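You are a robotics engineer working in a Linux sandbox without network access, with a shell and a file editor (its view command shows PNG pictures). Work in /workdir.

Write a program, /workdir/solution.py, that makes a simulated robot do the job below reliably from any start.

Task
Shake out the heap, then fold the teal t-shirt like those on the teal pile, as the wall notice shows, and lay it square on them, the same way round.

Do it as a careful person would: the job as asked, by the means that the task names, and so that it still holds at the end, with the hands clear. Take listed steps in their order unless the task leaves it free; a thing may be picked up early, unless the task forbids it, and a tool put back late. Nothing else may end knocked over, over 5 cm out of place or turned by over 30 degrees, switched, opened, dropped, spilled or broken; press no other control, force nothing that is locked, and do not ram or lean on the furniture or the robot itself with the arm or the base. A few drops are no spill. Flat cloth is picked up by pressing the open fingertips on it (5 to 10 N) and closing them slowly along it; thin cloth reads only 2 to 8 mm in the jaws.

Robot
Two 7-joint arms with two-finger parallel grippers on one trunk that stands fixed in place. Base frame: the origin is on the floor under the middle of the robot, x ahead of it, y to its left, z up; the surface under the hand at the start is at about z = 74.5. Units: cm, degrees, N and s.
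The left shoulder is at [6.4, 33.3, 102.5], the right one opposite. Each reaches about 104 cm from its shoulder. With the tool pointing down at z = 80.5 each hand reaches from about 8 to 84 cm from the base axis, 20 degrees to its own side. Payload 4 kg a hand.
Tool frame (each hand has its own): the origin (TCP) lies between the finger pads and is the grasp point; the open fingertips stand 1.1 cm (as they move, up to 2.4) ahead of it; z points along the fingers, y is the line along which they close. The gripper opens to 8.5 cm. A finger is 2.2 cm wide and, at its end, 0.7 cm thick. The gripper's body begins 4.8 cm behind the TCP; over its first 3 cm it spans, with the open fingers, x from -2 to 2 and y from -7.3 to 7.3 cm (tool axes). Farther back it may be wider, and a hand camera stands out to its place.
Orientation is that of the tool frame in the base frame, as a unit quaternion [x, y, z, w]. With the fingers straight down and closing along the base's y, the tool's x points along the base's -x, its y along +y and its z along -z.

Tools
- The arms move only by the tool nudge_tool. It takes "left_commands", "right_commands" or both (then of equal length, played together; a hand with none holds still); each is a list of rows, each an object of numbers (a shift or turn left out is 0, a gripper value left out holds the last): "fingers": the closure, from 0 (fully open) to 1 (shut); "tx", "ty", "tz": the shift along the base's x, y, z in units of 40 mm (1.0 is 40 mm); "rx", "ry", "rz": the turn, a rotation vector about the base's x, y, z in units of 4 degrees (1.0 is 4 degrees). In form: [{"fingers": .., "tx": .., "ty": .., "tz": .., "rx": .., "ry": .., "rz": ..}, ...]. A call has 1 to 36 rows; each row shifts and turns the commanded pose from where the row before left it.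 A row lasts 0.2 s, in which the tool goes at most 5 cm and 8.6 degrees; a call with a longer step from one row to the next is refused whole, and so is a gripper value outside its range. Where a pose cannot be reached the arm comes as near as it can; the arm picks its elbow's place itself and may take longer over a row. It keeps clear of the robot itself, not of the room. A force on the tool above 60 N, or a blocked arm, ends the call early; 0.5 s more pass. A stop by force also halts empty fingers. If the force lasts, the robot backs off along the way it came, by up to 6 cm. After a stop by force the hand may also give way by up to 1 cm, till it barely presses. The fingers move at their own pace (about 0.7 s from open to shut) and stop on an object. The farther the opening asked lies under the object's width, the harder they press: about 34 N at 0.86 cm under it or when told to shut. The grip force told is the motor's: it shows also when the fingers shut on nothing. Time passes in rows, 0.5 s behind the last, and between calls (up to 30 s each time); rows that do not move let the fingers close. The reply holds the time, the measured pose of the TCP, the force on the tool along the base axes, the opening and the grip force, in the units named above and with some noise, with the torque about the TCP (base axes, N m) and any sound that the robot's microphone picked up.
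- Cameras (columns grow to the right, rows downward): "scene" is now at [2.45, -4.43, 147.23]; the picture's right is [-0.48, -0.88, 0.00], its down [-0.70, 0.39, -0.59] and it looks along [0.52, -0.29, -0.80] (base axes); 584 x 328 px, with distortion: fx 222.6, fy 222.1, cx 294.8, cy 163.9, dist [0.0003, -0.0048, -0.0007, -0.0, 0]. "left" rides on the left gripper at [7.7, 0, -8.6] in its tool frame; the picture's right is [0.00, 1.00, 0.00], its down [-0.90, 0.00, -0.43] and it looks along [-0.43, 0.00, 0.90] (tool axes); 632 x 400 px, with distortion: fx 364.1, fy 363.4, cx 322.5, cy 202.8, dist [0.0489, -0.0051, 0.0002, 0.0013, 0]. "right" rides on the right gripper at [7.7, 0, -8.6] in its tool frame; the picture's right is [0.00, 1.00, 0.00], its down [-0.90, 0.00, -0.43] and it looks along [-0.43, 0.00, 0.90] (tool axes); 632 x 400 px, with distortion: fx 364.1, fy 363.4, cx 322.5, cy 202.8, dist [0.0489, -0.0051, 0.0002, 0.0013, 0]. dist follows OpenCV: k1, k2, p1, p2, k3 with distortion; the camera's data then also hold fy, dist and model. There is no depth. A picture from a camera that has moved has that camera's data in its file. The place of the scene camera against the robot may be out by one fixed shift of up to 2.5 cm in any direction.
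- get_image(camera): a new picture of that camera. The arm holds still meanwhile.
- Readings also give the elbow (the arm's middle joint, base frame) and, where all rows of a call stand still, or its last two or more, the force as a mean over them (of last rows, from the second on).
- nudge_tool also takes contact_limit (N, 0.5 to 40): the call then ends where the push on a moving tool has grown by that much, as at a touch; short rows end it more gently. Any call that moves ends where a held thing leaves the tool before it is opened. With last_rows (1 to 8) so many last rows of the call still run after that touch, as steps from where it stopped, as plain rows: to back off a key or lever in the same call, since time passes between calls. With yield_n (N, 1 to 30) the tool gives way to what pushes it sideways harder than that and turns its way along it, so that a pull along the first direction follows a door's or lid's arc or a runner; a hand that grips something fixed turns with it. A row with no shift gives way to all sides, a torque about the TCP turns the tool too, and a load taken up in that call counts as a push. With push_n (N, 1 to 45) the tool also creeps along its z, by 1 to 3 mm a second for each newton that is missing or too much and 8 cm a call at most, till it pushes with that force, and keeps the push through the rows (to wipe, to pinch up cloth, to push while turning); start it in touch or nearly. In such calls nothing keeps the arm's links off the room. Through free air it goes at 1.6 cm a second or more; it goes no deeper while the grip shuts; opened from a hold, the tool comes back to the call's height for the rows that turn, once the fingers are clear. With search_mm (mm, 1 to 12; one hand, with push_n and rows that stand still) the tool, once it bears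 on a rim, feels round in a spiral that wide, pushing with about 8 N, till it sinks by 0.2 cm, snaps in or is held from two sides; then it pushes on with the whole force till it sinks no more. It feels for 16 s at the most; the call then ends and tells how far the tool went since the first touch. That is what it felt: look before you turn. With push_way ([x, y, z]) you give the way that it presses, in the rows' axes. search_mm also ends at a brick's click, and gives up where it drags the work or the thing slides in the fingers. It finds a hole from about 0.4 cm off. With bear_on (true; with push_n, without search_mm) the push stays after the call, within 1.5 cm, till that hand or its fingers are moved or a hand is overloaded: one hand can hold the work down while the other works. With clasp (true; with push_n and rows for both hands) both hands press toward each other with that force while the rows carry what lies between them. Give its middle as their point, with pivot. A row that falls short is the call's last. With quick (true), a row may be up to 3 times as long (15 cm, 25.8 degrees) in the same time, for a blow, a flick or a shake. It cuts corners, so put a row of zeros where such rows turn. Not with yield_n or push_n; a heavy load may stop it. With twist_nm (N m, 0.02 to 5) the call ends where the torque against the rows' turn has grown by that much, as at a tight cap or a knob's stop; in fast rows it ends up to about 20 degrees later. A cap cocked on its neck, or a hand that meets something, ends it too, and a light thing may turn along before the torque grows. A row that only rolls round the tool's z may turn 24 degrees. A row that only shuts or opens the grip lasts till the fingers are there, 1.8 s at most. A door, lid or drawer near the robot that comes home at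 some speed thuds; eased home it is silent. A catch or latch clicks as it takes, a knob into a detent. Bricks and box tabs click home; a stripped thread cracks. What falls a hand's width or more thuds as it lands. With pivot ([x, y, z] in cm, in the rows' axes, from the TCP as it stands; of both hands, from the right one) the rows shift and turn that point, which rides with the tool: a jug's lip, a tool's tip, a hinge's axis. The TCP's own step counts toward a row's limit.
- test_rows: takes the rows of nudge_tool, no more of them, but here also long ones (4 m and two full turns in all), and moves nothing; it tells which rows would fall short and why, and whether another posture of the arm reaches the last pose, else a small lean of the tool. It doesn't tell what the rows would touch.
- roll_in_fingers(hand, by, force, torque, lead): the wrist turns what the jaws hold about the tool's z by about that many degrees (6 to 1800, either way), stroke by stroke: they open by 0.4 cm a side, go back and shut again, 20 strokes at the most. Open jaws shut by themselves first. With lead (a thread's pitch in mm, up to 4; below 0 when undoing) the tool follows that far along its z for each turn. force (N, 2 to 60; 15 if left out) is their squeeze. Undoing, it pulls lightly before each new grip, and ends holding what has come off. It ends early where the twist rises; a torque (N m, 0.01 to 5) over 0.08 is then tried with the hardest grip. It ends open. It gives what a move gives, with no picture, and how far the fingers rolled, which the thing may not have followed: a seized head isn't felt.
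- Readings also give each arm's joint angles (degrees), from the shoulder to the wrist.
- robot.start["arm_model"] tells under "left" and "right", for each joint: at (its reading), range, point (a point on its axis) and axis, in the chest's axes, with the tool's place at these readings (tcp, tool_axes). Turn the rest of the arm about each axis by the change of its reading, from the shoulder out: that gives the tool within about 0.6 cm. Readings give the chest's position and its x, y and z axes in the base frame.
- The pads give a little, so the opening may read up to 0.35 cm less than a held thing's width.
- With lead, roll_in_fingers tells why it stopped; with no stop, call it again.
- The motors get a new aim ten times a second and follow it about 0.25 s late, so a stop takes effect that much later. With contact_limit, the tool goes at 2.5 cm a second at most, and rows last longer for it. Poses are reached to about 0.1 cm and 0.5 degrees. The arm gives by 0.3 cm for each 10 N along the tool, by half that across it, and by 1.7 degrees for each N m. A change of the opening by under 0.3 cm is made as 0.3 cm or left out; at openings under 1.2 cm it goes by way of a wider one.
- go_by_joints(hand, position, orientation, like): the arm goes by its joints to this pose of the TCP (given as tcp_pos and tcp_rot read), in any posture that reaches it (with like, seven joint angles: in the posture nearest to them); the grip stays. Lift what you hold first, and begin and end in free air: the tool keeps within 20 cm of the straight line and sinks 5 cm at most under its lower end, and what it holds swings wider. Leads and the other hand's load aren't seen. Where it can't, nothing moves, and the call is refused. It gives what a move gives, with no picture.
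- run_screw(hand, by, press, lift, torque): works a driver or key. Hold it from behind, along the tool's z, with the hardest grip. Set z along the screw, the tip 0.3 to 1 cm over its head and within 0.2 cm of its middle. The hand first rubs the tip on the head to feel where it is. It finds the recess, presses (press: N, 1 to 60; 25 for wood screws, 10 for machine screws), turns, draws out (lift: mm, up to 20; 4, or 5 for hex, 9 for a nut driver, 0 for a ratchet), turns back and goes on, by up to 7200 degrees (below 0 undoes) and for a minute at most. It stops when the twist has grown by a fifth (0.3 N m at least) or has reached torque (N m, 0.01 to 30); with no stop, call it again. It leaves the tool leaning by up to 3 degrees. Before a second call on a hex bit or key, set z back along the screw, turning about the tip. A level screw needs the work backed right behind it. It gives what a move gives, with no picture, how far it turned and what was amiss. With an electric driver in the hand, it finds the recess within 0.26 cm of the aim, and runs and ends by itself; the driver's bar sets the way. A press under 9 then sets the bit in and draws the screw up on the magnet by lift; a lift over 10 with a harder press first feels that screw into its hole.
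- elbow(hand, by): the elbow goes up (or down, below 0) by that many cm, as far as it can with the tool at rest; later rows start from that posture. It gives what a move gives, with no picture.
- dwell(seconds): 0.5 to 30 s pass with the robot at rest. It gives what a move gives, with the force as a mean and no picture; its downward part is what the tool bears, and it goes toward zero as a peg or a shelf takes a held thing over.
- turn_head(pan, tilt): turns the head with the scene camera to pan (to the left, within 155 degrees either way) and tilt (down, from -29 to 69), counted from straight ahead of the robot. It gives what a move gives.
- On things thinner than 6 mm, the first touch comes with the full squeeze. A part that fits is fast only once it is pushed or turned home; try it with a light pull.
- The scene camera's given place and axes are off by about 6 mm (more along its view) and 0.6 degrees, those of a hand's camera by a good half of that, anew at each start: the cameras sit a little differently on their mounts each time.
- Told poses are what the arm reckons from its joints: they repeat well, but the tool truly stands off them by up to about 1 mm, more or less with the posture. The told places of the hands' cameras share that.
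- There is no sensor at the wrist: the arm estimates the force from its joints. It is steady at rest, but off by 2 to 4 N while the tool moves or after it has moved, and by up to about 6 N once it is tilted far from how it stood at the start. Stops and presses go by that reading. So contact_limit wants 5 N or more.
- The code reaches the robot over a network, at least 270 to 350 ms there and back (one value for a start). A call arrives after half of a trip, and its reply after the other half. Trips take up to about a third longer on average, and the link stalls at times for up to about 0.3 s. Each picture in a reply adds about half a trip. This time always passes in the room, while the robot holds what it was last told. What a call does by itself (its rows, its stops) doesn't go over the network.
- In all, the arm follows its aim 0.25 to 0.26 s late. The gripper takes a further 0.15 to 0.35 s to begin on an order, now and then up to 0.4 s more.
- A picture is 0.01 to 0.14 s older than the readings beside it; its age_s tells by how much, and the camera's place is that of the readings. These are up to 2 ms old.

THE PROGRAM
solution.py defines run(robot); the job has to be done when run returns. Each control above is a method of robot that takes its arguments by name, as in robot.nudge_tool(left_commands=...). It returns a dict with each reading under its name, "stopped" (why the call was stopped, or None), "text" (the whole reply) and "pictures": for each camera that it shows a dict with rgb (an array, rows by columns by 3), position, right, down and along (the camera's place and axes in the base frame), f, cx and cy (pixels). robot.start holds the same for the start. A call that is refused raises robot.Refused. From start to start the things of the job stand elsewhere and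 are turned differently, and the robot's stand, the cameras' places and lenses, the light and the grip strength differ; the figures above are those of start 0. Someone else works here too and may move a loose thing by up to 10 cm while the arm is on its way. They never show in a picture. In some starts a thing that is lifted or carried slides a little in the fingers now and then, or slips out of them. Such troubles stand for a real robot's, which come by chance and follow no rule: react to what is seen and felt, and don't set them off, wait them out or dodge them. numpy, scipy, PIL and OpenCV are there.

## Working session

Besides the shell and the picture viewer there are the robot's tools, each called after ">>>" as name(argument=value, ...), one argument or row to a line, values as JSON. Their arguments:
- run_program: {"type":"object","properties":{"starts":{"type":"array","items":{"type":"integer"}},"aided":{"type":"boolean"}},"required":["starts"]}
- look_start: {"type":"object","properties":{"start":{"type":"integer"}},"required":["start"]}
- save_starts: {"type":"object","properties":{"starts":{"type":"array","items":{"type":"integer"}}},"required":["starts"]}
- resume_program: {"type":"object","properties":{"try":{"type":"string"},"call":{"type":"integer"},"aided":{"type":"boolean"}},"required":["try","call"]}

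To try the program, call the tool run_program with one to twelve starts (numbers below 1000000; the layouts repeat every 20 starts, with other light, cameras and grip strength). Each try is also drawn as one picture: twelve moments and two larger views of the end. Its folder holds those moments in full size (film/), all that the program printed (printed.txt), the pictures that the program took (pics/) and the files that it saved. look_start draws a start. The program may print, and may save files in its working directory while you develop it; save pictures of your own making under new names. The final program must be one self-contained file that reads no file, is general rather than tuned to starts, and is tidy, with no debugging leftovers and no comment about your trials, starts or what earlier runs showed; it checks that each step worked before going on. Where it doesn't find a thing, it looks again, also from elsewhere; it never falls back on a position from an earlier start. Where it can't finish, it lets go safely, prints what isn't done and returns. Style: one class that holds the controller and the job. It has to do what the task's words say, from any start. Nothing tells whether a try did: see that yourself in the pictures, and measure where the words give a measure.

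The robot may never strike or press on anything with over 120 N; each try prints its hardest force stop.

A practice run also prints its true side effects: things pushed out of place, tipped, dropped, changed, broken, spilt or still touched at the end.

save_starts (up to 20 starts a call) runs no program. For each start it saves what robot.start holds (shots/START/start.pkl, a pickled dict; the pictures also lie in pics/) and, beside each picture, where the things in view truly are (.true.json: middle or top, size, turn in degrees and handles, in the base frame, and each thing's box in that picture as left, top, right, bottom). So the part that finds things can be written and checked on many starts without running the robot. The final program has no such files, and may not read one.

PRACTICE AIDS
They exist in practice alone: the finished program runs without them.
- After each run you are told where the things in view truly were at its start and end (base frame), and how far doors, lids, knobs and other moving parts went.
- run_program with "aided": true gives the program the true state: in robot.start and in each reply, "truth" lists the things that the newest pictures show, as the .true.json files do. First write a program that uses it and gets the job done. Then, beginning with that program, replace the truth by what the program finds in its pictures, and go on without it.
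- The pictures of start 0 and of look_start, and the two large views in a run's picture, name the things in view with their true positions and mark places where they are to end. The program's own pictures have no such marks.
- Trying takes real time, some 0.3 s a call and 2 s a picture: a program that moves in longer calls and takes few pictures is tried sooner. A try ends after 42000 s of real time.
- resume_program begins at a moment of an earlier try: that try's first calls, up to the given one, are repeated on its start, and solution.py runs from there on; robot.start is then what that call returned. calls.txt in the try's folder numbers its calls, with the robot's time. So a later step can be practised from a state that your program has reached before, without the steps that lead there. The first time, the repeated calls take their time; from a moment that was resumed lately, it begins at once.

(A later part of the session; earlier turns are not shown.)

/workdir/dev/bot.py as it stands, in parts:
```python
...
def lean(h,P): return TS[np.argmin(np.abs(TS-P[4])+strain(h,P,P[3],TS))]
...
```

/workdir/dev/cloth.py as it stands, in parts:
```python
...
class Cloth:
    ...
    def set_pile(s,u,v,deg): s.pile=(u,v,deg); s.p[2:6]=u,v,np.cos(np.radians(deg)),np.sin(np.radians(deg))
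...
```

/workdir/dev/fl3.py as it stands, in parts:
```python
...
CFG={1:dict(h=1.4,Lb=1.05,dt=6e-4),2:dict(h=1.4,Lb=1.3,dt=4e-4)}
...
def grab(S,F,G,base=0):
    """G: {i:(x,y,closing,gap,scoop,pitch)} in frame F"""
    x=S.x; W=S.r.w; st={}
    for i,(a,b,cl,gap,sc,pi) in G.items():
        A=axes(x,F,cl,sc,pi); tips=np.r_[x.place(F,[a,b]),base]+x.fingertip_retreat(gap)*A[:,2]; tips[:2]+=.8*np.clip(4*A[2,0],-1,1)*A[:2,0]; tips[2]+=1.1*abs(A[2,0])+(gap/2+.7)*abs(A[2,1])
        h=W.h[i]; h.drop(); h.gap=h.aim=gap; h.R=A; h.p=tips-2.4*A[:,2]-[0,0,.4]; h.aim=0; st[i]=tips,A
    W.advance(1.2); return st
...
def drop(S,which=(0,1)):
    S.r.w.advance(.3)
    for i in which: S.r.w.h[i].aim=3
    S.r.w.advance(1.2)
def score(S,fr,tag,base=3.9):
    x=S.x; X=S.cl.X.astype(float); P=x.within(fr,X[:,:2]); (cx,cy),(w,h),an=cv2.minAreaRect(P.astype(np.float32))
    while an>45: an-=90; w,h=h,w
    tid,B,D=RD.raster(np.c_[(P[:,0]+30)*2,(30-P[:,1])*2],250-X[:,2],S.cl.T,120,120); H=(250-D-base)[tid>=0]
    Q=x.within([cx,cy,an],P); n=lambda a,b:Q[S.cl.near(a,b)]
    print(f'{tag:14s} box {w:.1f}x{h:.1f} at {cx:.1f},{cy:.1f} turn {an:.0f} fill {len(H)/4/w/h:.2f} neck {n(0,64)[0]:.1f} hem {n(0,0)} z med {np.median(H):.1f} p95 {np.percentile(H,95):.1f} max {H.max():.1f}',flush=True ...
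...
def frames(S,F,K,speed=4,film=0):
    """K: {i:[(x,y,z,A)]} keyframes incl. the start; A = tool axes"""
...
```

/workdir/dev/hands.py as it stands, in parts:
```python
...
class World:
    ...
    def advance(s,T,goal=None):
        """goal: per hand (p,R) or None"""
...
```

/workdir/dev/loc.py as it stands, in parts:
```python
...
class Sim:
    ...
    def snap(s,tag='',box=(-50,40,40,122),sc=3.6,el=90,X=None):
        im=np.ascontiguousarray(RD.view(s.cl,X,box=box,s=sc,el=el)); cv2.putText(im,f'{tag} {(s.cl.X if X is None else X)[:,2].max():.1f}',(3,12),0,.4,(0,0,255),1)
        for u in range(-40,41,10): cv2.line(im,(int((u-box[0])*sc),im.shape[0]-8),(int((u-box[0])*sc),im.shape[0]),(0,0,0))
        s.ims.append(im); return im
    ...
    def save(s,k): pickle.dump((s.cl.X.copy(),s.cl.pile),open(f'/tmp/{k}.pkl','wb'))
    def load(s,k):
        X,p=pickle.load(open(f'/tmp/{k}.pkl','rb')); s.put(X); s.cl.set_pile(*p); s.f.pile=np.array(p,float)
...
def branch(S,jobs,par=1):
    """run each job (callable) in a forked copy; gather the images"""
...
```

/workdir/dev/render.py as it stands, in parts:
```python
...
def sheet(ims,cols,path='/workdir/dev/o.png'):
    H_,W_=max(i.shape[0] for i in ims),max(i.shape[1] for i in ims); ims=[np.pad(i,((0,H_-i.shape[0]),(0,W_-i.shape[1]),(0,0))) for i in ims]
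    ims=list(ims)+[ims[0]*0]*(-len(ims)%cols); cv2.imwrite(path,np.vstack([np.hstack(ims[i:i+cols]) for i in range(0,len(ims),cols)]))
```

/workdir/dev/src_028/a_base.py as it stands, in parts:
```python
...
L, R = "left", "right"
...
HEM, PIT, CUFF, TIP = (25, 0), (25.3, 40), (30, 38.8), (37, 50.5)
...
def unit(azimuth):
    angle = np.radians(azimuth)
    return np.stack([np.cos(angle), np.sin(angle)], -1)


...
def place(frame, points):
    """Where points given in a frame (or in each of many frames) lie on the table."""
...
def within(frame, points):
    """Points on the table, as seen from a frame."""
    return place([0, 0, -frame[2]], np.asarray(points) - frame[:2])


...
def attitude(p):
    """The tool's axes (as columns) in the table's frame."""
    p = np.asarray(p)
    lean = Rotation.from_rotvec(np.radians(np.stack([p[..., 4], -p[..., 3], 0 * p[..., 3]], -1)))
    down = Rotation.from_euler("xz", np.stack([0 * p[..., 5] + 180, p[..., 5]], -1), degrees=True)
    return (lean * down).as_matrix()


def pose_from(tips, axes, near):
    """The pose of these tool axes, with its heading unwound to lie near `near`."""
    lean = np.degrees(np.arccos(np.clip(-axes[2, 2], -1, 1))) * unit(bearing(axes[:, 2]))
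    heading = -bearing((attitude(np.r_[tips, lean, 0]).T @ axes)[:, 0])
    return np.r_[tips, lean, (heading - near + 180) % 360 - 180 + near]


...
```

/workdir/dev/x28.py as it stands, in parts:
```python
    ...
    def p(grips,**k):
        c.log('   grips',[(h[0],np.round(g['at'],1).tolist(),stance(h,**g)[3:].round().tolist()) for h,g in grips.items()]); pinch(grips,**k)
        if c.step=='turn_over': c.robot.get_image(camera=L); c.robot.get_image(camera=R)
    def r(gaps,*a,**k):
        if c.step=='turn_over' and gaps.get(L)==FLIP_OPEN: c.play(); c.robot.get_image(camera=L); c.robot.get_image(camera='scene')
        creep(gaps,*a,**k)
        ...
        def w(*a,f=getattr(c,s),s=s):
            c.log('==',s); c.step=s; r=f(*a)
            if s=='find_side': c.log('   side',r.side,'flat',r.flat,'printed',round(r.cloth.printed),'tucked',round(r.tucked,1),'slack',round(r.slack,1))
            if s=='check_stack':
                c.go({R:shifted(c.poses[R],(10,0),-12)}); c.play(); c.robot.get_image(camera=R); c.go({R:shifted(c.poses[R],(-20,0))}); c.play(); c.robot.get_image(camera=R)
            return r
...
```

```bash
cd /workdir/runs; for s in 18 26; do sed -n '/== fold_right_side/,/== fetch_pile/p' 028_start$s/log.txt | cut -c1-230; done; cat ../dev/hands.py; cat ../dev/fl2.py
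```

```text
== fold_right_side
   fold_line fold_right_side [-28.9  52.6  -3.7] 0.42
   grips [('l', [11.1, 52.1], [7.0, 16.0, 66.0]), ('r', [24.5, 94.9], [1.0, 10.0, 86.0])]
#44[134.0|4540] pinch<take_side(14) L[11.4 53.   0.3] F[-1  0  4] g4.56 q73,74,-5,31,7,56,-8 R[24.4 95.6  0.2] F[ 1 -1  8] g4.59 q-56,60,-14,64,15,48,-9
#45[136.8|4662] pinch<take_side(6) L[11.5 52.9  1.3] F[ 1  1 -2] g0.31 R[24.8 95.5  1. ] F[1 1 0] g0.37
== fold_hem
#46[144.5|4928] look<fold_hem(34) L[-27.9  37.9  16. ] F[ 1  0 -3] g2.20 q39,31,-7,90,4,44,3 R[-11.9  97.   51. ] F[ 2  2 -2] g8.53 q-16,38,-5,27,21,74,-30
#47 pic right shirt [[-13.3, 50.1, 1.7], [-18.5, 51.4, 1.5], [-8.1, 102.3, 1.5], [-20.5, 99.3, 2.8]] neck [ -7.2 114.3   0.2] open 0.5 top 3.8
#48[147.2|4937] look<fold_hem(5) R[-12.1  77.   51.1] F[2 2 0] g8.53
#49 pic right
#50[150.5|4946] look<fold_hem(5) R[-11.9  57.1  50.9] F[2 1 0] g8.53
#51 pic right
   box fold_hem [-12.5  82.9  -2. ] [27.05, 66.32]
   fold_line <genexpr> [-26.8  50.2  -1.4] 0.4
   fold_line <genexpr> [-1.4 49.3 -4. ] 0.47
   grips [('l', [-24.7, 55.2], [0.0, 6.0, 177.0]), ('r', [-3.2, 50.2], [0.0, 6.0, 177.0])]
#52[155.3|4991] pinch<fold_hem(16) L[-24.8  55.4   0.3] F[0 0 4] g4.00 q50,73,14,30,-15,72,-85 R[-3.3 50.2  0. ] F[2 1 5] g4.09 q4,32,-1,135,28,11,10
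#53[157.6|5117] pinch<fold_hem(6) L[-24.6  55.3   1.7] F[ 1  1 -2] g0.37 R[-3.  50.4  2. ] F[1 0 1] g0.25
== slide_package
#54[163.9|5505] look<find_package(25) L[-24.1  74.1   3.1] F[ 0  1 -1] g2.17 q50,78,15,27,-19,35,-83 R[-1.9 74.1  3.1] F[ 0  0 -1] g2.23 q-30,57,-10,66,1,76,65
#55[169.6|5674] look<find_package(24) L[-28.1  38.   16. ] F[ 2  1 -1] g2.17 q36,31,-12,90,8,45,0 R[-12.  60.  51.] F[ 2  1 -2] g8.53 q12,9,1,57,17,98,-52
#56 pic right shirt [[-1.6, 71.6, 0.2], [-17.7, 79.1, 0.4], [-15.2, 70.1, 1.3], [-27.9, 66.0, 2.2]] neck [-15.8  82.1   0.2] open 0.3 top 5.0
   box find_package [-16.8  66.2  -4. ] [31.67, 36.54]
#57[174.5|5767] slide_package<attempt(13) L[-28.3  54.1   1.2] F[1 1 2] g1.89 q39,60,-9,62,9,40,0 R[-25.7  73.4   1.1] F[ 2 -1  2] g2.01 q9,53,4,77,17,41,-67
#58[175.5|5836] bear<slide_package(1) L[-28.4  54.1   1. ] F[2 0 7] g1.92 R[-25.7  73.4   1. ] F[ 2 -1  8] g2.01
== fetch_pile
== fold_right_side
   fold_line fold_right_side [-28.6  54.1  -3.8] 0.75
   grips [('l', [9.4, 52.2], [8.0, 15.0, 63.0]), ('r', [26.3, 98.8], [1.0, 10.0, 83.0])]
#44[134.9|4295] pinch<take_side(14) L[ 9.8 53.1  0.3] F[-1  3  5] g4.54 q71,74,-6,30,7,58,-3 R[26.4 99.5  0.1] F[-1  0  6] g4.54 q-56,65,-14,50,15,55,-8
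#45[136.9|4390] pinch<take_side(6) L[ 9.9 52.9  1.1] F[0 2 0] g0.26 R[26.5 99.4  1.1] F[0 1 0] g0.32
== fold_hem
#46[145.0|4669] look<fold_hem(35) L[-28.  38.  16.] F[-1  2 -1] g2.24 q39,31,-8,90,4,44,2 R[-12.   96.9  50.9] F[ 1  2 -1] g8.51 q-16,37,-8,28,23,74,-31
#47 pic right shirt [[-8.2, 49.9, 1.1], [-20.3, 53.0, 1.9], [-10.4, 102.3, 1.5], [-21.3, 101.9, 1.7]] neck [ -7.8 115.5   0.2] open 0.52 top 4.3
#48[147.4|4678] look<fold_hem(5) R[-12.   77.   51.1] F[0 1 0] g8.51
#49 pic right
#50[150.0|4686] look<fold_hem(5) R[-12.   57.   50.9] F[0 2 0] g8.51
#51 pic right
   box fold_hem [-11.8  83.8  -2.5] [27.86, 66.75]
   fold_line <genexpr> [-27.5  51.1  -3. ] 0.36
   fold_line <genexpr> [ 0.8 49.9 -2.2] 0.36
   grips [('l', [-25.4, 53.8], [0.0, 6.0, 177.0]), ('r', [-1.2, 51.5], [0.0, 6.0, 177.0])]
#52[154.8|4729] pinch<fold_hem(16) L[-25.3  53.8   0.2] F[-2  1  4] g4.03 q51,70,14,38,-15,67,-83 R[-1.1 51.6  0. ] F[ 1 -1 11] g4.13 q-3,32,-3,134,29,12,14
#53[156.9|4846] pinch<fold_hem(6) L[-25.3  53.9   1.8] F[-1  2 -1] g0.38 R[-1.  51.7  1.8] F[0 2 0] g0.16
== slide_package
#54[162.9|5214] look<find_package(25) L[-24.7  74.1   3.2] F[-2  2 -1] g2.21 q50,78,14,28,-19,34,-82 R[ 0.1 74.2  3.1] F[ 0 -2  3] g2.18 q-31,56,-8,67,0,76,68
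#55[168.5|5360] look<find_package(24) L[-28.   38.   15.9] F[-1  3  0] g2.21 q36,31,-12,90,8,44,0 R[-12.   60.   51.1] F[ 0  2 -1] g8.48 q14,10,3,57,17,99,-51
#56 pic right shirt [[-8.8, 69.9, 1.8], [-20.0, 76.4, 0.6], [-16.5, 70.0, 1.4], [-27.1, 68.9, 1.5]] neck [-15.3  83.4   0.2] open 0.32 top 5.0
#57[171.0] joints right like[ -1.  10. -18.  57.  18.  99. -51.] q[  3.  10. -11.  56.  20. 100. -53.] None
   box find_package [-15.   66.2   2. ] [31.52, 37.57]
#58[174.7|5430] slide_package<attempt(13) L[-25.3  52.4   1.2] F[-1  1  4] g1.89 q45,57,-6,68,10,37,-11 R[-24.6  71.8   1.3] F[0 0 6] g2.05 q3,51,-7,84,32,38,-74
== fetch_pile
"""Gripper model on top of my cloth simulator (table frame, z from the table top)."""
from cloth import *
from scipy.spatial.transform import Rotation as Rot
def down(close,tilt=0,az=0):
    """tool frame: fingers closing along azimuth close"""
    a=np.radians(close); y=np.array([np.cos(a),np.sin(a),0]); z=np.array([0,0,-1.]); R=np.c_[np.cross(y,z),y,z]
    b=np.radians(az); return Rot.from_rotvec(np.radians(tilt)*np.array([np.sin(b),-np.cos(b),0])).as_matrix()@R
def tip_ahead(gap): return 2.4-1.3*(gap/8.5)**2.6
class Hand:
    def __init__(s,cl):
        s.c=cl; s.p=np.array([0,0,200.]); s.R=down(0); s.gap=8.5; s.aim=8.5; s.ids=np.zeros(0,int); s.loc=np.zeros((0,3)); s.state='open'; s.read=8.5; s.layers=0; s.depth=99
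    def local(s): return (s.c.X-s.p)@s.R
    def drop(s):
        c=s.c; c.w[s.ids]=1; had=len(s.ids); s.ids=np.zeros(0,int); s.state='open'; c.still=0
        if had:
            v=c.v.copy(); near=np.r_[np.linalg.norm(c.X-s.p,axis=1)<9,np.zeros(c.N-c.n,bool)]
            for i in range(14): c.v[:]=0; c.step(1 if i<8 else 2)
            c.v[:]=v*~near
    def fingers(s,dt):
        c=s.c
        if s.aim>s.gap+1e-6:
            if len(s.ids): s.drop()
            s.gap=min(s.aim,s.gap+12*dt); s.read=s.gap; s.state='open'
        elif s.aim<s.gap-1e-6 and s.state!='held':
            g=max(s.aim,s.gap-6*dt); tz=tip_ahead(s.gap)
            if s.state=='open':
                L=s.local(); pad=(np.abs(L[:,0])<1.1+.42*c.h)&(L[:,2]<tz+.7+1.1*abs(s.R[2,0]))&(L[:,2]>-4)&(c.w[:c.n]>0)
                if (pad&(np.abs(L[:,1])<s.gap/2+1.2)).any():
                    i=np.nonzero(pad&(np.abs(np.abs(L[:,1])-s.gap/2-.35)<.5*c.h)&(L[:,2]>tz-3))[0]
                    s.ids=i; s.loc=L[i].copy(); s.sg=np.sign(L[i,1]); c.w[i]=0; s.state='closing'; s.z0=c.X[i,2].copy(); s.g0=s.gap
                    s.mid=np.nonzero(pad&(np.abs(L[:,1])<s.gap/2)&(c.w[:c.n]>0))[0]
            if s.state=='closing':
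                c.still=0; y=s.loc[:,1]-s.sg*(s.gap-g)/2; s.loc[:,1]=s.sg*np.maximum(s.sg*y,.3+.8*(s.z0-.1).clip(0,1.2))
                L=(c.X[s.mid]-s.p)@s.R; over=L[:,1]-L[:,1].clip(-g/2-.2,g/2+.2)
                c.v[:,s.mid]+=(-s.R[:,1][:,None]*over*(9000*dt)+np.array([0,0,2200*dt])[:,None]).astype(F)
                if g<.9:
                    L=s.local(); i=np.union1d(s.ids,s.mid[np.abs(L[s.mid,1])<1.3]); i=i[(L[i,2]<tz+1.2)]
                    c.w[s.ids]=1; s.ids=i; s.loc=L[i].copy(); c.w[i]=0; s.state='held' if len(i) else 'open'
                    s.read=min(2.5,.14+.018*len(i)*(c.h/1.9)**2); s.gap=g=s.read
            if s.state!='held': s.gap=s.read=g
    def drive(s,p,R,dt):
        s.p,s.R=p,R
        if len(s.ids):
            T=s.loc@R.T+p
            if s.state=='closing': T[:,2]=s.z0
            T[:,2]=np.maximum(T[:,2],.1); s.c.v[:,s.ids]=((T-s.c.X[s.ids])/dt).T
class World:
    def __init__(s,**kw):
        s.c=Cloth(**kw); s.h=[Hand(s.c),Hand(s.c)]; s.t=0; s.awake=0; s.on_frame=None; s.ft=0
    def advance(s,T,goal=None):
        """goal: per hand (p,R) or None"""
        c=s.c; goal=goal or [None,None]; A=[]
        for h,g in zip(s.h,goal):
            g=g or (h.p,h.R); A.append((h.p.copy(),h.R.copy(),np.asarray(g[0],float),Rot.from_matrix(g[1]@h.R.T).as_rotvec()))
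            if len(h.ids) and (np.abs(A[-1][2]-h.p).max()>1e-3 or np.abs(A[-1][3]).max()>1e-4): c.still=0
        t=0
        while t<T-1e-9:
            sleep=c.still>.25
            if sleep: dt=min(.02,T-t)
            else:
                k=c.plan(); dt=k*c.dt
            t+=dt; f=min(1,t/T)
            for h,(p0,R0,p1,w) in zip(s.h,A):
                h.fingers(dt); th=np.linalg.norm(w)*f; R=R0
                if th>1e-9:
                    a=w*f/th; K=np.array([[0,-a[2],a[1]],[a[2],0,-a[0]],[-a[1],a[0],0]]); R=(np.eye(3)+np.sin(th)*K+(1-np.cos(th))*K@K)@R0
                h.drive(p0+(p1-p0)*f,R,dt)
            if not sleep:
                c.step(k); s.awake+=dt
                moving=any(len(h.ids) and (h.state=='closing' or np.abs(a[2]-a[0]).max()>1e-3) for h,a in zip(s.h,A))
                c.still=c.still+dt if not moving and np.percentile(np.abs(c.v[:,:c.n:7]).max(0),97)<.7 else 0
                if c.still>.25: c.v[:]=0
        s.t+=t
    # direct helpers for strategy tests
    def pinch(s,spots,gap=4.5):
        for h,q in zip(s.h,spots):
            if q is None: continue
            h.drop(); h.gap=h.aim=gap; h.R=down(q[2]); h.p=np.array([q[0],q[1],(q[3] if len(q)>3 else 0)+2.3]); h.aim=0
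        s.advance(gap/6+.1)
    def path(s,L=None,R=None,speed=22,turn=(0,0)):
        n=len(L if L is not None else R)
        for k in range(n):
            g=[None if P is None else (np.array(P[k],float),Rot.from_euler('z',a/n,degrees=True).as_matrix()@h.R) for P,h,a in zip((L,R),s.h,turn)]
            s.advance(max(.05,max(np.linalg.norm(x[0]-h.p) for x,h in zip(g,s.h) if x)/speed),g)
    def release(s,which=(0,1),wait=.8):
        s.advance(.3)
        for k in which: s.h[k].aim=5
        s.advance(wait)
    def at(s,px,py): return s.c.X[s.c.near(px,py)].astype(float)
def crossings(c):
    X=c.X.astype(float); E,T=c.E,c.T
    m=cKDTree(X[E].mean(1)).sparse_distance_matrix(cKDTree(X[T].mean(1)),c.h*1.15,output_type='ndarray'); e,t=E[m['i']],T[m['j']]
    k=~(e[:,:,None]==t[:,None,:]).any((1,2)); e,t=e[k],t[k]
    o=X[e[:,0]]; d=X[e[:,1]]-o; a=X[t[:,0]]; e1=X[t[:,1]]-a; e2=X[t[:,2]]-a; p=np.cross(d,e2); det=(e1*p).sum(1)+1e-12; s=o-a; u=(s*p).sum(1)/det; q=np.cross(s,e1); v=(d*q).sum(1)/det; w=(e2*q).sum(1)/det
    k=(u>0)&(v>0)&(u+v<1)&(w>0)&(w<1); e,t=e[k],t[k]; far=np.linalg.norm(c.M[e[:,0],:2]-c.M[t[:,0],:2],axis=1)>5
    return int((~far).sum()),int(far.sum()),e,t
def hang(w,m0,m1,r=2.2):
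    """start hanging from two pattern points, hands along v"""
    c=w.c
    for h in w.h: h.drop()
    d=np.subtract(m1,m0); D=np.hypot(*d); e=d/D; nrm=np.array([e[1],-e[0]]); P=c.M[:,:2]-m0
    sg=1 if (P@nrm).mean()>0 else -1
    rng=np.random.default_rng(int(D*100)); a=P@e; b=P@nrm*sg
    c.x[:,:c.n]=c.M[:,2]*.13*sg+.8*np.sin(a/7+rng.uniform(0,6))*b/50+.004*np.minimum(b,0)**2*rng.choice([-1,1]),a-D/2+76,85-b; c.v[:]=0; c.still=0; c.stamp+=5
    for h,m in zip(w.h,(m0,m1)):
        j=np.nonzero(np.hypot(*(c.M[:,:2]-m).T)<r)[0]; h.R=down(90); h.p=c.X[j].mean(0).astype(float); h.ids=j; h.loc=h.local()[j]; c.w[j]=0; h.state='held'; h.aim=h.gap=0
    return D
"""flip studies, second version"""
from fl import *
F=np.array([-22.5,72.5,9])
def fold(a,z,at,R0):
    """fold the part with a>at back over, about a roll of radius R0"""
    s=a-at; arc=np.pi*R0*.8; th=np.clip(s/arc,0,1)*np.pi; r=R0-z
    return np.where(s>0,at+r*np.sin(th)-np.maximum(s-arc,0),a),np.where(s>0,R0-r*np.cos(th),z)
def build(h,Lb,mu_t=.6,mu_c=.8,th=.15,yf=31.2,**k):
    S=Sim(h=h,Lb=Lb,mu_t=mu_t,mu_c=mu_c,th=th,**k); x=S.x; M=S.cl.M; W=S.r.w
    a,y,z=-M[:,0],M[:,1].copy(),th*1.1-M[:,2]*th*.55
    a,z=fold(-a,z,13.3,.6); a=-a; a,z=fold(a,z,13.2,.9)
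    S.put(np.c_[a,y+52,z]); S.cl.still=0; W.advance(1.); X=S.cl.X.astype(float); print('strip',np.ptp(X[:,0]),X[:,2].max(),HS.crossings(S.cl)[:2])
    y,z=fold(-(X[:,1]-52),X[:,2],-yf,X[:,2].max()+.15); y=-y
    S.put(np.c_[x.place(F,np.c_[X[:,0],y-(y.max()+y.min())/2]),z]); S.cl.still=0; W.advance(1.5); print(HS.crossings(S.cl)[:2]); return S
def front(S,tag):
    X=S.cl.X.astype(float); P=S.x.within(F,X[:,:2]); p=S.cl.pile; S.cl.pile=(300,0,0)
    S.snap(tag,box=(-18,50,48,85),sc=3.4,X=np.c_[P[:,0],X[:,2]+52,P[:,1]+40]); S.cl.pile=p
if __name__=='__main__':
    k=int(sys.argv[1]); t=time.time(); S=build(1.25,(1.0,1.3)[k-1],dt=(5e-4,3.5e-4)[k-1]); stats(S,F,'pk'); close(S,F,'pk',0); S.save(f'pp{k}'); print(time.time()-t)
    x=S.x; f=S.f; L,R=x.L,x.R; P=x.within(F,S.cl.X[:,:2]); w=np.ptp(P[:,0]); size=np.array([w,np.ptp(P[:,1])]); pile=np.r_[x.place(F,[(w+28.6)/2+2.2,0]),F[2]]; S.cl.set_pile(*pile)
    W=S.r.w; st={}; V=np.r_[x.unit(F[2]+90),0]; paths={}
    for i,(hand,y) in enumerate(((L,4),(R,23))):
        p=x.stance(hand,x.place(F,[-w/2+2.35,y-size[1]/2]),F[2],5.5,scoop=18,pitch=25,firm=True); tips,ax=p[:3],x.attitude(p)
        h=W.h[i]; h.drop(); h.gap=h.aim=5.5; h.R=ax; h.p=tips-2.4*ax[:,2]-[0,0,.4]; h.aim=0; st[i]=tips+[0,0,1.5],ax
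    W.advance(1.2)
    for i,y in enumerate((4,23)):
        tips,ax=st[i]; end=np.r_[x.place(pile,[14.3-2.5,y-size[1]/2]),6.8]
        sh=np.interp(np.linspace(0,1,20),[0,.13,.3,.58,.76,1],[0,.1,.27,.6,.8,1]); z=np.interp(sh,[0,.1,.27,.6,.8,1],[tips[2],9,17,19,19,6.8])
        paths[i]=[(np.r_[(tips+s*(end-tips))[:2],zz],Rot.from_rotvec(V*np.radians((0,53)[i])*s).as_matrix()@ax) for s,zz in zip(sh,z)]
    for a in range(0,20,4): direct(S,{i:p[a:a+4] for i,p in paths.items()}); front(S,str(a))
    for h in W.h: h.aim=3
    W.advance(1.5); stats(S,pile,'027'); close(S,pile,'027'); print(time.time()-t)
    RD.sheet(S.ims[:2]+S.ims[-2:]+S.ims[2:-2],5,f'o{k}.png')
```

```bash
cd /workdir/dev; cat fl.py; cat m0.py; cat par.sh; cat render.py | head -60; ls /workdir/runs/003*/pics | head -30; ls /workdir/start0/pics
```

```text
"""flip studies"""
from loc import *
from scipy.spatial.transform import Rotation as Rot
def package(k,F,Lb):
    S=Sim(Lb=Lb); x=S.x; X,_=pickle.load(open('/tmp/st2.pkl','rb')); M=S.cl.M; X=X.astype(float)
    a,b=X[S.cl.near(0,0),:2],X[S.cl.near(0,64),:2]; fr=np.r_[a,x.bearing(b-a)-90]; P=x.within(fr,X[:,:2]); z=X[:,2].copy()
    P[:,0]-=(P[:,0].max()+P[:,0].min())/2; P[:,0]*=1.0
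    R0=2.75; yf=32.2; s=yf-P[:,1]; arc=np.pi*1.6; th=np.clip(s/arc,0,1)*np.pi; r=R0-z
    y=np.where(s>0,yf-r*np.sin(th)+np.maximum(s-arc,0),P[:,1]); z=np.where(s>0,R0-r*np.cos(th),z)
    P[:,1]=y-(y.max()+y.min())/2; S.put(np.c_[x.place(F,P),z]); S.r.w.advance(1.5); return S
def stats(S,fr,tag):
    x=S.x; X=S.cl.X.astype(float); M=S.cl.M; P=x.within(fr,X[:,:2]); top=(M[:,1]>33); bot=~top
    def ext(m,lo,hi): q=P[m&(P[:,1]>lo)&(P[:,1]<hi),0]; return f'{q.min():.1f},{q.max():.1f}' if len(q) else '-'
    print(tag,'near',ext(top,-16,-10),'|',ext(bot,-16,-10),' mid',ext(top,2,8),'|',ext(bot,2,8),' far',ext(top,11,16),f' y {P[:,1].min():.1f},{P[:,1].max():.1f} hem {P[S.cl.near(0,0),1]:.1f} neck {P[S.cl.near(0,64),0]:.1f} z {X[:,2].max()-3.9:.1f}',flush=True)
def close(S,fr,tag,base=3.9):
    x=S.x; X=S.cl.X.astype(float); p=S.cl.pile; Y=np.c_[x.within(fr,X[:,:2])+[0,75],X[:,2]]; S.cl.pile=(0,75,0) if base else (300,0,0)
    S.snap(tag,box=(-21,21,52,98),sc=5.5,X=Y)
    W,H=S.ims[-1].shape[1],S.ims[-1].shape[0]; tid,B,D=RD.raster(np.c_[(Y[:,0]+21)*5.5,(98-Y[:,1])*5.5],250-Y[:,2],S.cl.T,W,H)
    S.ims.append(cv2.applyColorMap(np.clip((250-D-base)/6*255,0,255).astype(np.uint8).reshape(H,W),cv2.COLORMAP_JET)); S.cl.pile=p
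    cv2.rectangle(S.ims[-1],(int(6.7*5.5),int(5*5.5)),(int(35.3*5.5),int(41*5.5)),(255,255,255))
def direct(S,paths,n=None):
    """drive hands without kinematics: paths = {0/1: [(tips, axes)]}"""
    w=S.r.w
    for i in range(len(next(iter(paths.values())))):
        w.advance(.22,[(paths[h][i][0]-2.4*paths[h][i][1][:,2],paths[h][i][1]) if h in paths else None for h in (0,1)])
from fl3 import *
k=int(sys.argv[1]); t=time.time(); th=.2
S=Sim(mu_t=.6,mu_c=.8,th=th,**CFG[k]); x=S.x; M=S.cl.M; W=S.r.w; S.cl.set_pile(300,0,0)
def roll(a,z,at,R0):
    s=a-at; arc=np.pi*R0*.92; t=np.clip(s/arc,0,1)*np.pi; r=R0-z; e=np.maximum(s-arc,0)
    return np.where(s>0,at+r*np.sin(t)-e,a),np.where(s>0,R0-r*np.cos(t),z)
def settle(X,T):
    S.put(X); S.cl.still=0; W.advance(T); X=S.cl.X.astype(float); print(f'{time.time()-t:.0f}s',np.ptp(X[:,0]).round(1),X[:,2].max().round(1),HS.crossings(S.cl)[:2],S.cl.vmax,flush=True); return X
a,y,z=-M[:,0],M[:,1]+52,th*1.1-M[:,2]*th*.55
a,z=roll(-a,z,11.2,2.3); X=settle(np.c_[-a,y,z],.7)
a,z=roll(X[:,0],X[:,2],10.6,2.8); X=settle(np.c_[a,X[:,1],z],.9); S.save(f'ss{k}')
y,z=roll(-(X[:,1]-52),X[:,2],-33.5,X[:,2].max()+1.3); y=-y
X=settle(np.c_[X[:,0],y+30,z],1.2); P=X[:,:2]-(X[:,:2].max(0)+X[:,:2].min(0))/2
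X=settle(np.c_[x.place(F,P),X[:,2]],.5); stats(S,F,'pk'); close(S,F,'pk',0); S.save(f'pp{k}')
RD.sheet(S.ims,6,f'o{k}.png')
#!/bin/bash
# par.sh script : runs script 1 and script 2, stacks o1/o2
export OMP_NUM_THREADS=1 OPENBLAS_NUM_THREADS=1; s=$1; shift; rm -f o1.png o2.png
python3 $s 1 "$@" > /tmp/p1.txt 2>&1 & python3 $s 2 "$@" > /tmp/p2.txt 2>&1; wait; tail -n 40 /tmp/p1.txt /tmp/p2.txt
python3 -c "
import cv2,numpy as np
a=[i for i in (cv2.imread(f'o{k}.png') for k in (1,2)) if i is not None]; w=max(i.shape[1] for i in a)
cv2.imwrite('o.png',np.vstack([np.pad(i,((0,0),(0,w-i.shape[1]),(0,0))) for i in a]))"
import numpy as np, cv2
def raster(uv,z,T,W,H):
    """returns triangle id, barycentrics, depth per pixel"""
    P=uv[T].astype(np.float32); Zt=z[T]; ok=(Zt.min(1)>1.0)
    lo=np.maximum(np.ceil(P.min(1)),0).astype(int); hi=np.minimum(np.floor(P.max(1)),[W-1,H-1]).astype(int); sz=hi-lo+1
    e1=P[:,1]-P[:,0]; e2=P[:,2]-P[:,0]; det=e1[:,0]*e2[:,1]-e1[:,1]*e2[:,0]
    ids=np.nonzero(ok&(sz>0).all(1)&(np.abs(det)>1e-6))[0]; D=np.zeros(W*H,np.float32); tid=np.full(W*H,-1); B=np.zeros((W*H,2),np.float32)
    cnt=sz[ids].prod(1); cs=np.cumsum(cnt)
    for part in np.split(ids,np.searchsorted(cs,np.arange(1,cs[-1]//1500000+1)*1500000) if len(ids) else []):
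        if not len(part): continue
        c=sz[part].prod(1); t=np.repeat(part,c); k=np.arange(c.sum())-np.repeat(np.cumsum(c)-c,c); y,x=np.divmod(k,sz[t,0]); x+=lo[t,0]; y+=lo[t,1]
        dx=(x-P[t,0,0]).astype(np.float32); dy=(y-P[t,0,1]).astype(np.float32); a=(dx*e2[t,1]-dy*e2[t,0])/det[t]; b=(dy*e1[t,0]-dx*e1[t,1])/det[t]
        m=(a>=0)&(b>=0)&(a+b<=1); t,a,b,px=t[m],a[m],b[m],(y*W+x)[m]
        iz=((1-a-b)/Zt[t,0]+a/Zt[t,1]+b/Zt[t,2]).astype(np.float32); np.maximum.at(D,px,iz); m=D[px]==iz
        tid[px[m]]=t[m]; B[px[m],0]=a[m]; B[px[m],1]=b[m]
    return tid,B,np.where(D>0,1/np.maximum(D,1e-9),1e4)
def print_colour(x,y):
    """colour of the shirt's front at pattern x,y"""
    c=np.tile(np.array([50,104,108],np.float32),(len(x),1)); d=67-y; ax=np.abs(x)
    c[((ax<2.6)&(d>16.5)&(d<26)&~((ax<1.9)&(d>17.3)&(d<25.6)))|((ax<2.8)&(d>26)&(d<29.5))|((ax<8)&(d>31)&(d<34.5)&(np.sin(x*4.5)>-.6))]=(205,202,178)
    c[(ax<1.1)&(d>19.8)&(d<25)]=(210,130,55); return c
def cloth_pixels(cl,X,tid,B,view):
    T=cl.T; fn=np.cross(X[T[:,1]]-X[T[:,0]],X[T[:,2]]-X[T[:,0]]); fn/=np.linalg.norm(fn,axis=1)[:,None]+1e-9
    vn=np.zeros((2,len(X),3)); np.add.at(vn,(np.repeat(cl.side,3),T.ravel()),np.repeat(fn,3,0))
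    w=np.c_[1-B.sum(1),B]; n=(vn[cl.side[tid][:,None],T[tid]]*w[...,None]).sum(1); n/=np.linalg.norm(n,axis=1)[:,None]+1e-9
    out=(fn[tid]*view).sum(1)<0; n*=np.where(out,1,-1)[:,None]; m=(cl.M[T[tid],:2]*w[...,None]).sum(1)
    c=print_colour(np.where(out&(cl.side[tid]==1),m[:,0],99),m[:,1])
    return c*(.62+.42*np.clip(n@np.array([.25,-.35,.9]),-.3,1))[:,None]
def ao(img,D,sc):
    d=np.minimum(D,300).astype(np.float32); o=np.clip((d-cv2.GaussianBlur(np.minimum(d,cv2.erode(d,np.ones((9,9)))+4),(0,0),sc)).clip(0,2)*.28,0,.4)
    return img*(1-o*(d<cv2.erode(d,np.ones((9,9)))+8))[...,None]
def view(cl,X=None,box=(-70,90,35,123),s=3.,el=90):
    """debug view, orthographic from above (el=90) or obliquely from the robot's side"""
    X=np.array(cl.X if X is None else X,float); W,H=int((box[1]-box[0])*s),int((box[3]-box[2])*s); e=np.radians(el)
    pr=lambda X:np.c_[(X[:,0]-box[0])*s,(box[3]-(box[2]+(X[:,1]-box[2])*np.sin(e)+X[:,2]*np.cos(e)))*s]
    tid,B,D=raster(pr(X),250-X[:,2]*np.sin(e)+X[:,1]*np.cos(e),cl.T,W,H); img=np.full((H*W,3),150,np.float32); m=tid>=0
    img=img.reshape(H,W,3); u,v,a=cl.pile; a=np.radians(a); c=np.array([[-14.3,-18.6],[14.3,-18.6],[14.3,18.6],[-14.3,18.6]])@np.array([[np.cos(a),np.sin(a)],[-np.sin(a),np.cos(a)]])+[u,v]
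    cv2.fillPoly(img,[pr(np.c_[c,np.full(4,3.9)]).round().astype(np.int32)],(190,120,120)); cv2.polylines(img,[pr(np.array([[-66,48.4,0],[126,48.4,0],[126,121,0],[-66,121,0.]])).astype(np.int32)],True,(90,60,30))
    img=img.reshape(-1,3); img[m]=cloth_pixels(cl,X,tid[m],B[m],np.array([0,np.cos(e),-np.sin(e)]))*1.35
    return ao(img.reshape(H,W,3),np.where(m,D,250 if el==90 else D[m].max()).reshape(H,W),2).clip(0,255).astype(np.uint8)[...,::-1].copy()
def sheet(ims,cols,path='/workdir/dev/o.png'):
    H_,W_=max(i.shape[0] for i in ims),max(i.shape[1] for i in ims); ims=[np.pad(i,((0,H_-i.shape[0]),(0,W_-i.shape[1]),(0,0))) for i in ims]
    ims=list(ims)+[ims[0]*0]*(-len(ims)%cols); cv2.imwrite(path,np.vstack([np.hstack(ims[i:i+cols]) for i in range(0,len(ims),cols)]))
000_left.json
000_left.png
000_right.json
000_right.png
000_scene.json
000_scene.png
003_right.json
003_right.png
006_right.json
006_right.png
009_right.json
009_right.png
011_scene.json
011_scene.png
013_scene.json
013_scene.png
015_scene.json
015_scene.png
017_scene.json
017_scene.png
019_scene.json
019_scene.png
000_left.json
000_left.png
000_right.json
000_right.png
000_scene.json
000_scene.png
```

```bash
cd /workdir/dev
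ls ../runs/003*/pics | tail -30; python3 - <<'E'
from PIL import Image
import glob
fs=sorted(glob.glob('/workdir/runs/003*/pics/*right.png'))
print(fs)
E
```

```text
000_left.json
000_left.png
000_right.json
000_right.png
000_scene.json
000_scene.png
003_right.json
003_right.png
006_right.json
006_right.png
009_right.json
009_right.png
011_scene.json
011_scene.png
013_scene.json
013_scene.png
015_scene.json
015_scene.png
017_scene.json
017_scene.png
019_scene.json
019_scene.png
['/workdir/runs/003_start0/pics/000_right.png', '/workdir/runs/003_start0/pics/003_right.png', '/workdir/runs/003_start0/pics/006_right.png', '/workdir/runs/003_start0/pics/009_right.png']
```

View /workdir/runs/003_start0/pics/009_right.png

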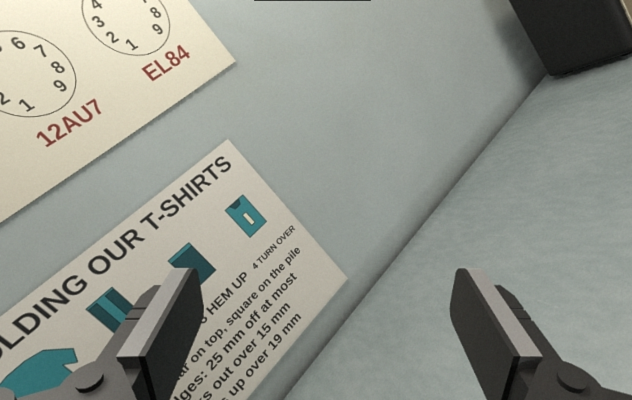

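```bash
cd /workdir/dev; cat > n0.py <<'E'
"""no-flip studies: collar near"""
from fl3 import *
th=.2
def roll(a,z,at,R0):
    s=a-at; arc=np.pi*R0*.92; t=np.clip(s/arc,0,1)*np.pi; r=R0-z; e=np.maximum(s-arc,0)
    return np.where(s>0,at+r*np.sin(t)-e,a),np.where(s>0,R0-r*np.cos(t),z)
def settle(S,X,T): S.put(X); S.cl.still=0; S.r.w.advance(T); return S.cl.X.astype(float)
def strip(k,u0=-12,v0=49.5,pile=None):
    S=Sim(mu_t=.6,mu_c=.8,th=th,**CFG[k]); S.cl.set_pile(300,0,0)
    X,_=pickle.load(open(f'/tmp/ss{k}.pkl','rb')); X=X.astype(float); c=(X[:,0].max()+X[:,0].min())/2
    X=np.c_[u0-(X[:,0]-c),v0+(X[:,1].max()-X[:,1]),X[:,2]]
    if pile is not None:
        S.cl.set_pile(*pile); d=np.clip((X[:,1]-pile[1]-18.6)/9,0,1); X[:,2]+=3.95*(1-d*d*(3-2*d))
    settle(S,X,.8); return S
def sidev(S,tag):
    X=S.cl.X.astype(float); p=S.cl.pile; S.cl.pile=(300,0,0)
    S.snap(tag,box=(20,122,48,100),sc=2.3,X=np.c_[X[:,1],X[:,2]+52,-X[:,0]+40]); S.cl.pile=p
def go(S,K,speed=4,film=0):
    """K: {i:[poses]}; from the hands' present poses"""
    x=S.x; W=S.r.w; Z=np.zeros(3); KK={i:[(*(W.h[i].p+2.4*W.h[i].R[:,2]),W.h[i].R)]+[(*p[:3],x.attitude(p)) for p in K[i]] for i in K}
    frames(S,Z,KK,speed)
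def now(S,i,near=90): h=S.r.w.h[i]; return S.x.pose_from(h.p+2.4*h.R[:,2],h.R,near)
def over(S,u0=-12,base=0,vf=49.5,inx=2,bite=.6,gap=4,top=23,back=20,end=3,lean=(55,-20),over_=0,film=0,shape=((.45,1.08),(.85,.7))):
    """fold the shoulders over; vf = where the fold is to lie"""
    x=S.x; X=S.cl.X.astype(float); G={}
    for i,s in enumerate((-1,1)):
        u=u0+s*(13.9-inx); e=X[np.abs(X[:,0]-u)<.8,1].min(); G[i]=(u,e+bite,90,gap,6,0)
    Z=np.zeros(3); st=grab(S,Z,G,base); P=[now(S,i,180) for i in (0,1)]; ve=vf+33.5+over_
    way=[(G[0][1],2.2),(vf-6.5,9),(vf-back,top)]+[(vf-back+a*(ve-vf+back)*.85,b*top) for a,b in shape]+[(ve,end)]
    for n,(v,z) in enumerate(way):
        f=np.clip((v-55)/(ve-55),0,1)
        go(S,{i:[np.r_[G[i][0]+(.3,-.3)[1-i],v,z+base,0,lean[i]*f,P[i][5]]] for i in (0,1)})
        if film and n: sidev(S,str(n))
    drop(S)
    X=S.cl.X.astype(float); return np.array([u0,vf+18,0.])
def drag(S,fr,tag,ys=(-14,5),bite=2.35,gap=2,lift=7,end=5.6,scoop=18,w=28.6):
    x=S.x; X=S.cl.X.astype(float); P=x.within(fr,X[:,:2]); e=P[:,0].max(); pile=np.r_[x.place(fr,[e+gap+14.3,0]),fr[2]]; S.cl.set_pile(*pile); G={}
    for i,y in enumerate(ys): G[i]=(P[np.abs(P[:,1]-y)<1,0].max()-bite,y,180,5.5,scoop,-25)
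    grab(S,fr,G); Q=[now(S,i) for i in (0,1)]; d=x.unit(fr[2])*(gap+28.6)
    for s,z in ((0,2),(.12,lift),(.85,lift),(1,end)): go(S,{i:[np.r_[Q[i][:2]+s*d,z,Q[i][3:]]] for i in (0,1)})
    drop(S); score(S,pile,tag)
if __name__=='__main__':
    k=int(sys.argv[1]); S=strip(k); S.snap('strip',box=(-40,16,44,122),sc=3)
    def a():
        S.snap('strip',box=(-40,16,44,122),sc=3); fr=over(S,film=1); score(S,fr,'C1',0); S.save(f'cc{k}'); drag(S,fr,'drag')
    ims=branch(S,[a]); S=strip(k,pile=(-12,68,0))
    def b():
        S.snap('strip',box=(-40,16,44,122),sc=3); fr=over(S,base=3.9,film=1); score(S,np.array([-12,68,0.]),'C2')
    RD.sheet(ims+branch(S,[b]),10,f'o{k}.png')
E
ls /tmp/ss*.pkl; time timeout 500 ./par.sh n0.py
```

```text
/tmp/ss1.pkl
/tmp/ss2.pkl
==> /tmp/p1.txt <==
C1             box 29.9x36.5 at 0.3,3.8 turn -1 fill 0.91 neck -0.9 hem [-0.3  9.6] z med 1.8 p95 2.8 max 3.5
drag           box 32.1x34.1 at -0.6,2.4 turn 2 fill 0.85 neck -1.2 hem [-0.6  9.2] z med 1.7 p95 3.2 max 3.8
C2             box 30.2x33.9 at 0.3,3.4 turn 0 fill 0.94 neck -0.1 hem [-0.2 11.8] z med 1.8 p95 2.8 max 3.2

==> /tmp/p2.txt <==
C1             box 29.5x37.8 at -0.2,4.4 turn -1 fill 0.93 neck 0.1 hem [0.1 8.2] z med 2.0 p95 3.3 max 3.5
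drag           box 32.1x35.6 at -0.6,2.6 turn 5 fill 0.87 neck -1.2 hem [-0.4  8. ] z med 1.9 p95 3.7 max 4.4
C2             box 30.6x34.8 at 0.2,3.9 turn -2 fill 0.94 neck -0.5 hem [-0.4  9.4] z med 2.0 p95 3.1 max 3.4
real	2m32.606s
user	4m10.544s
sys	0m0.852s
```

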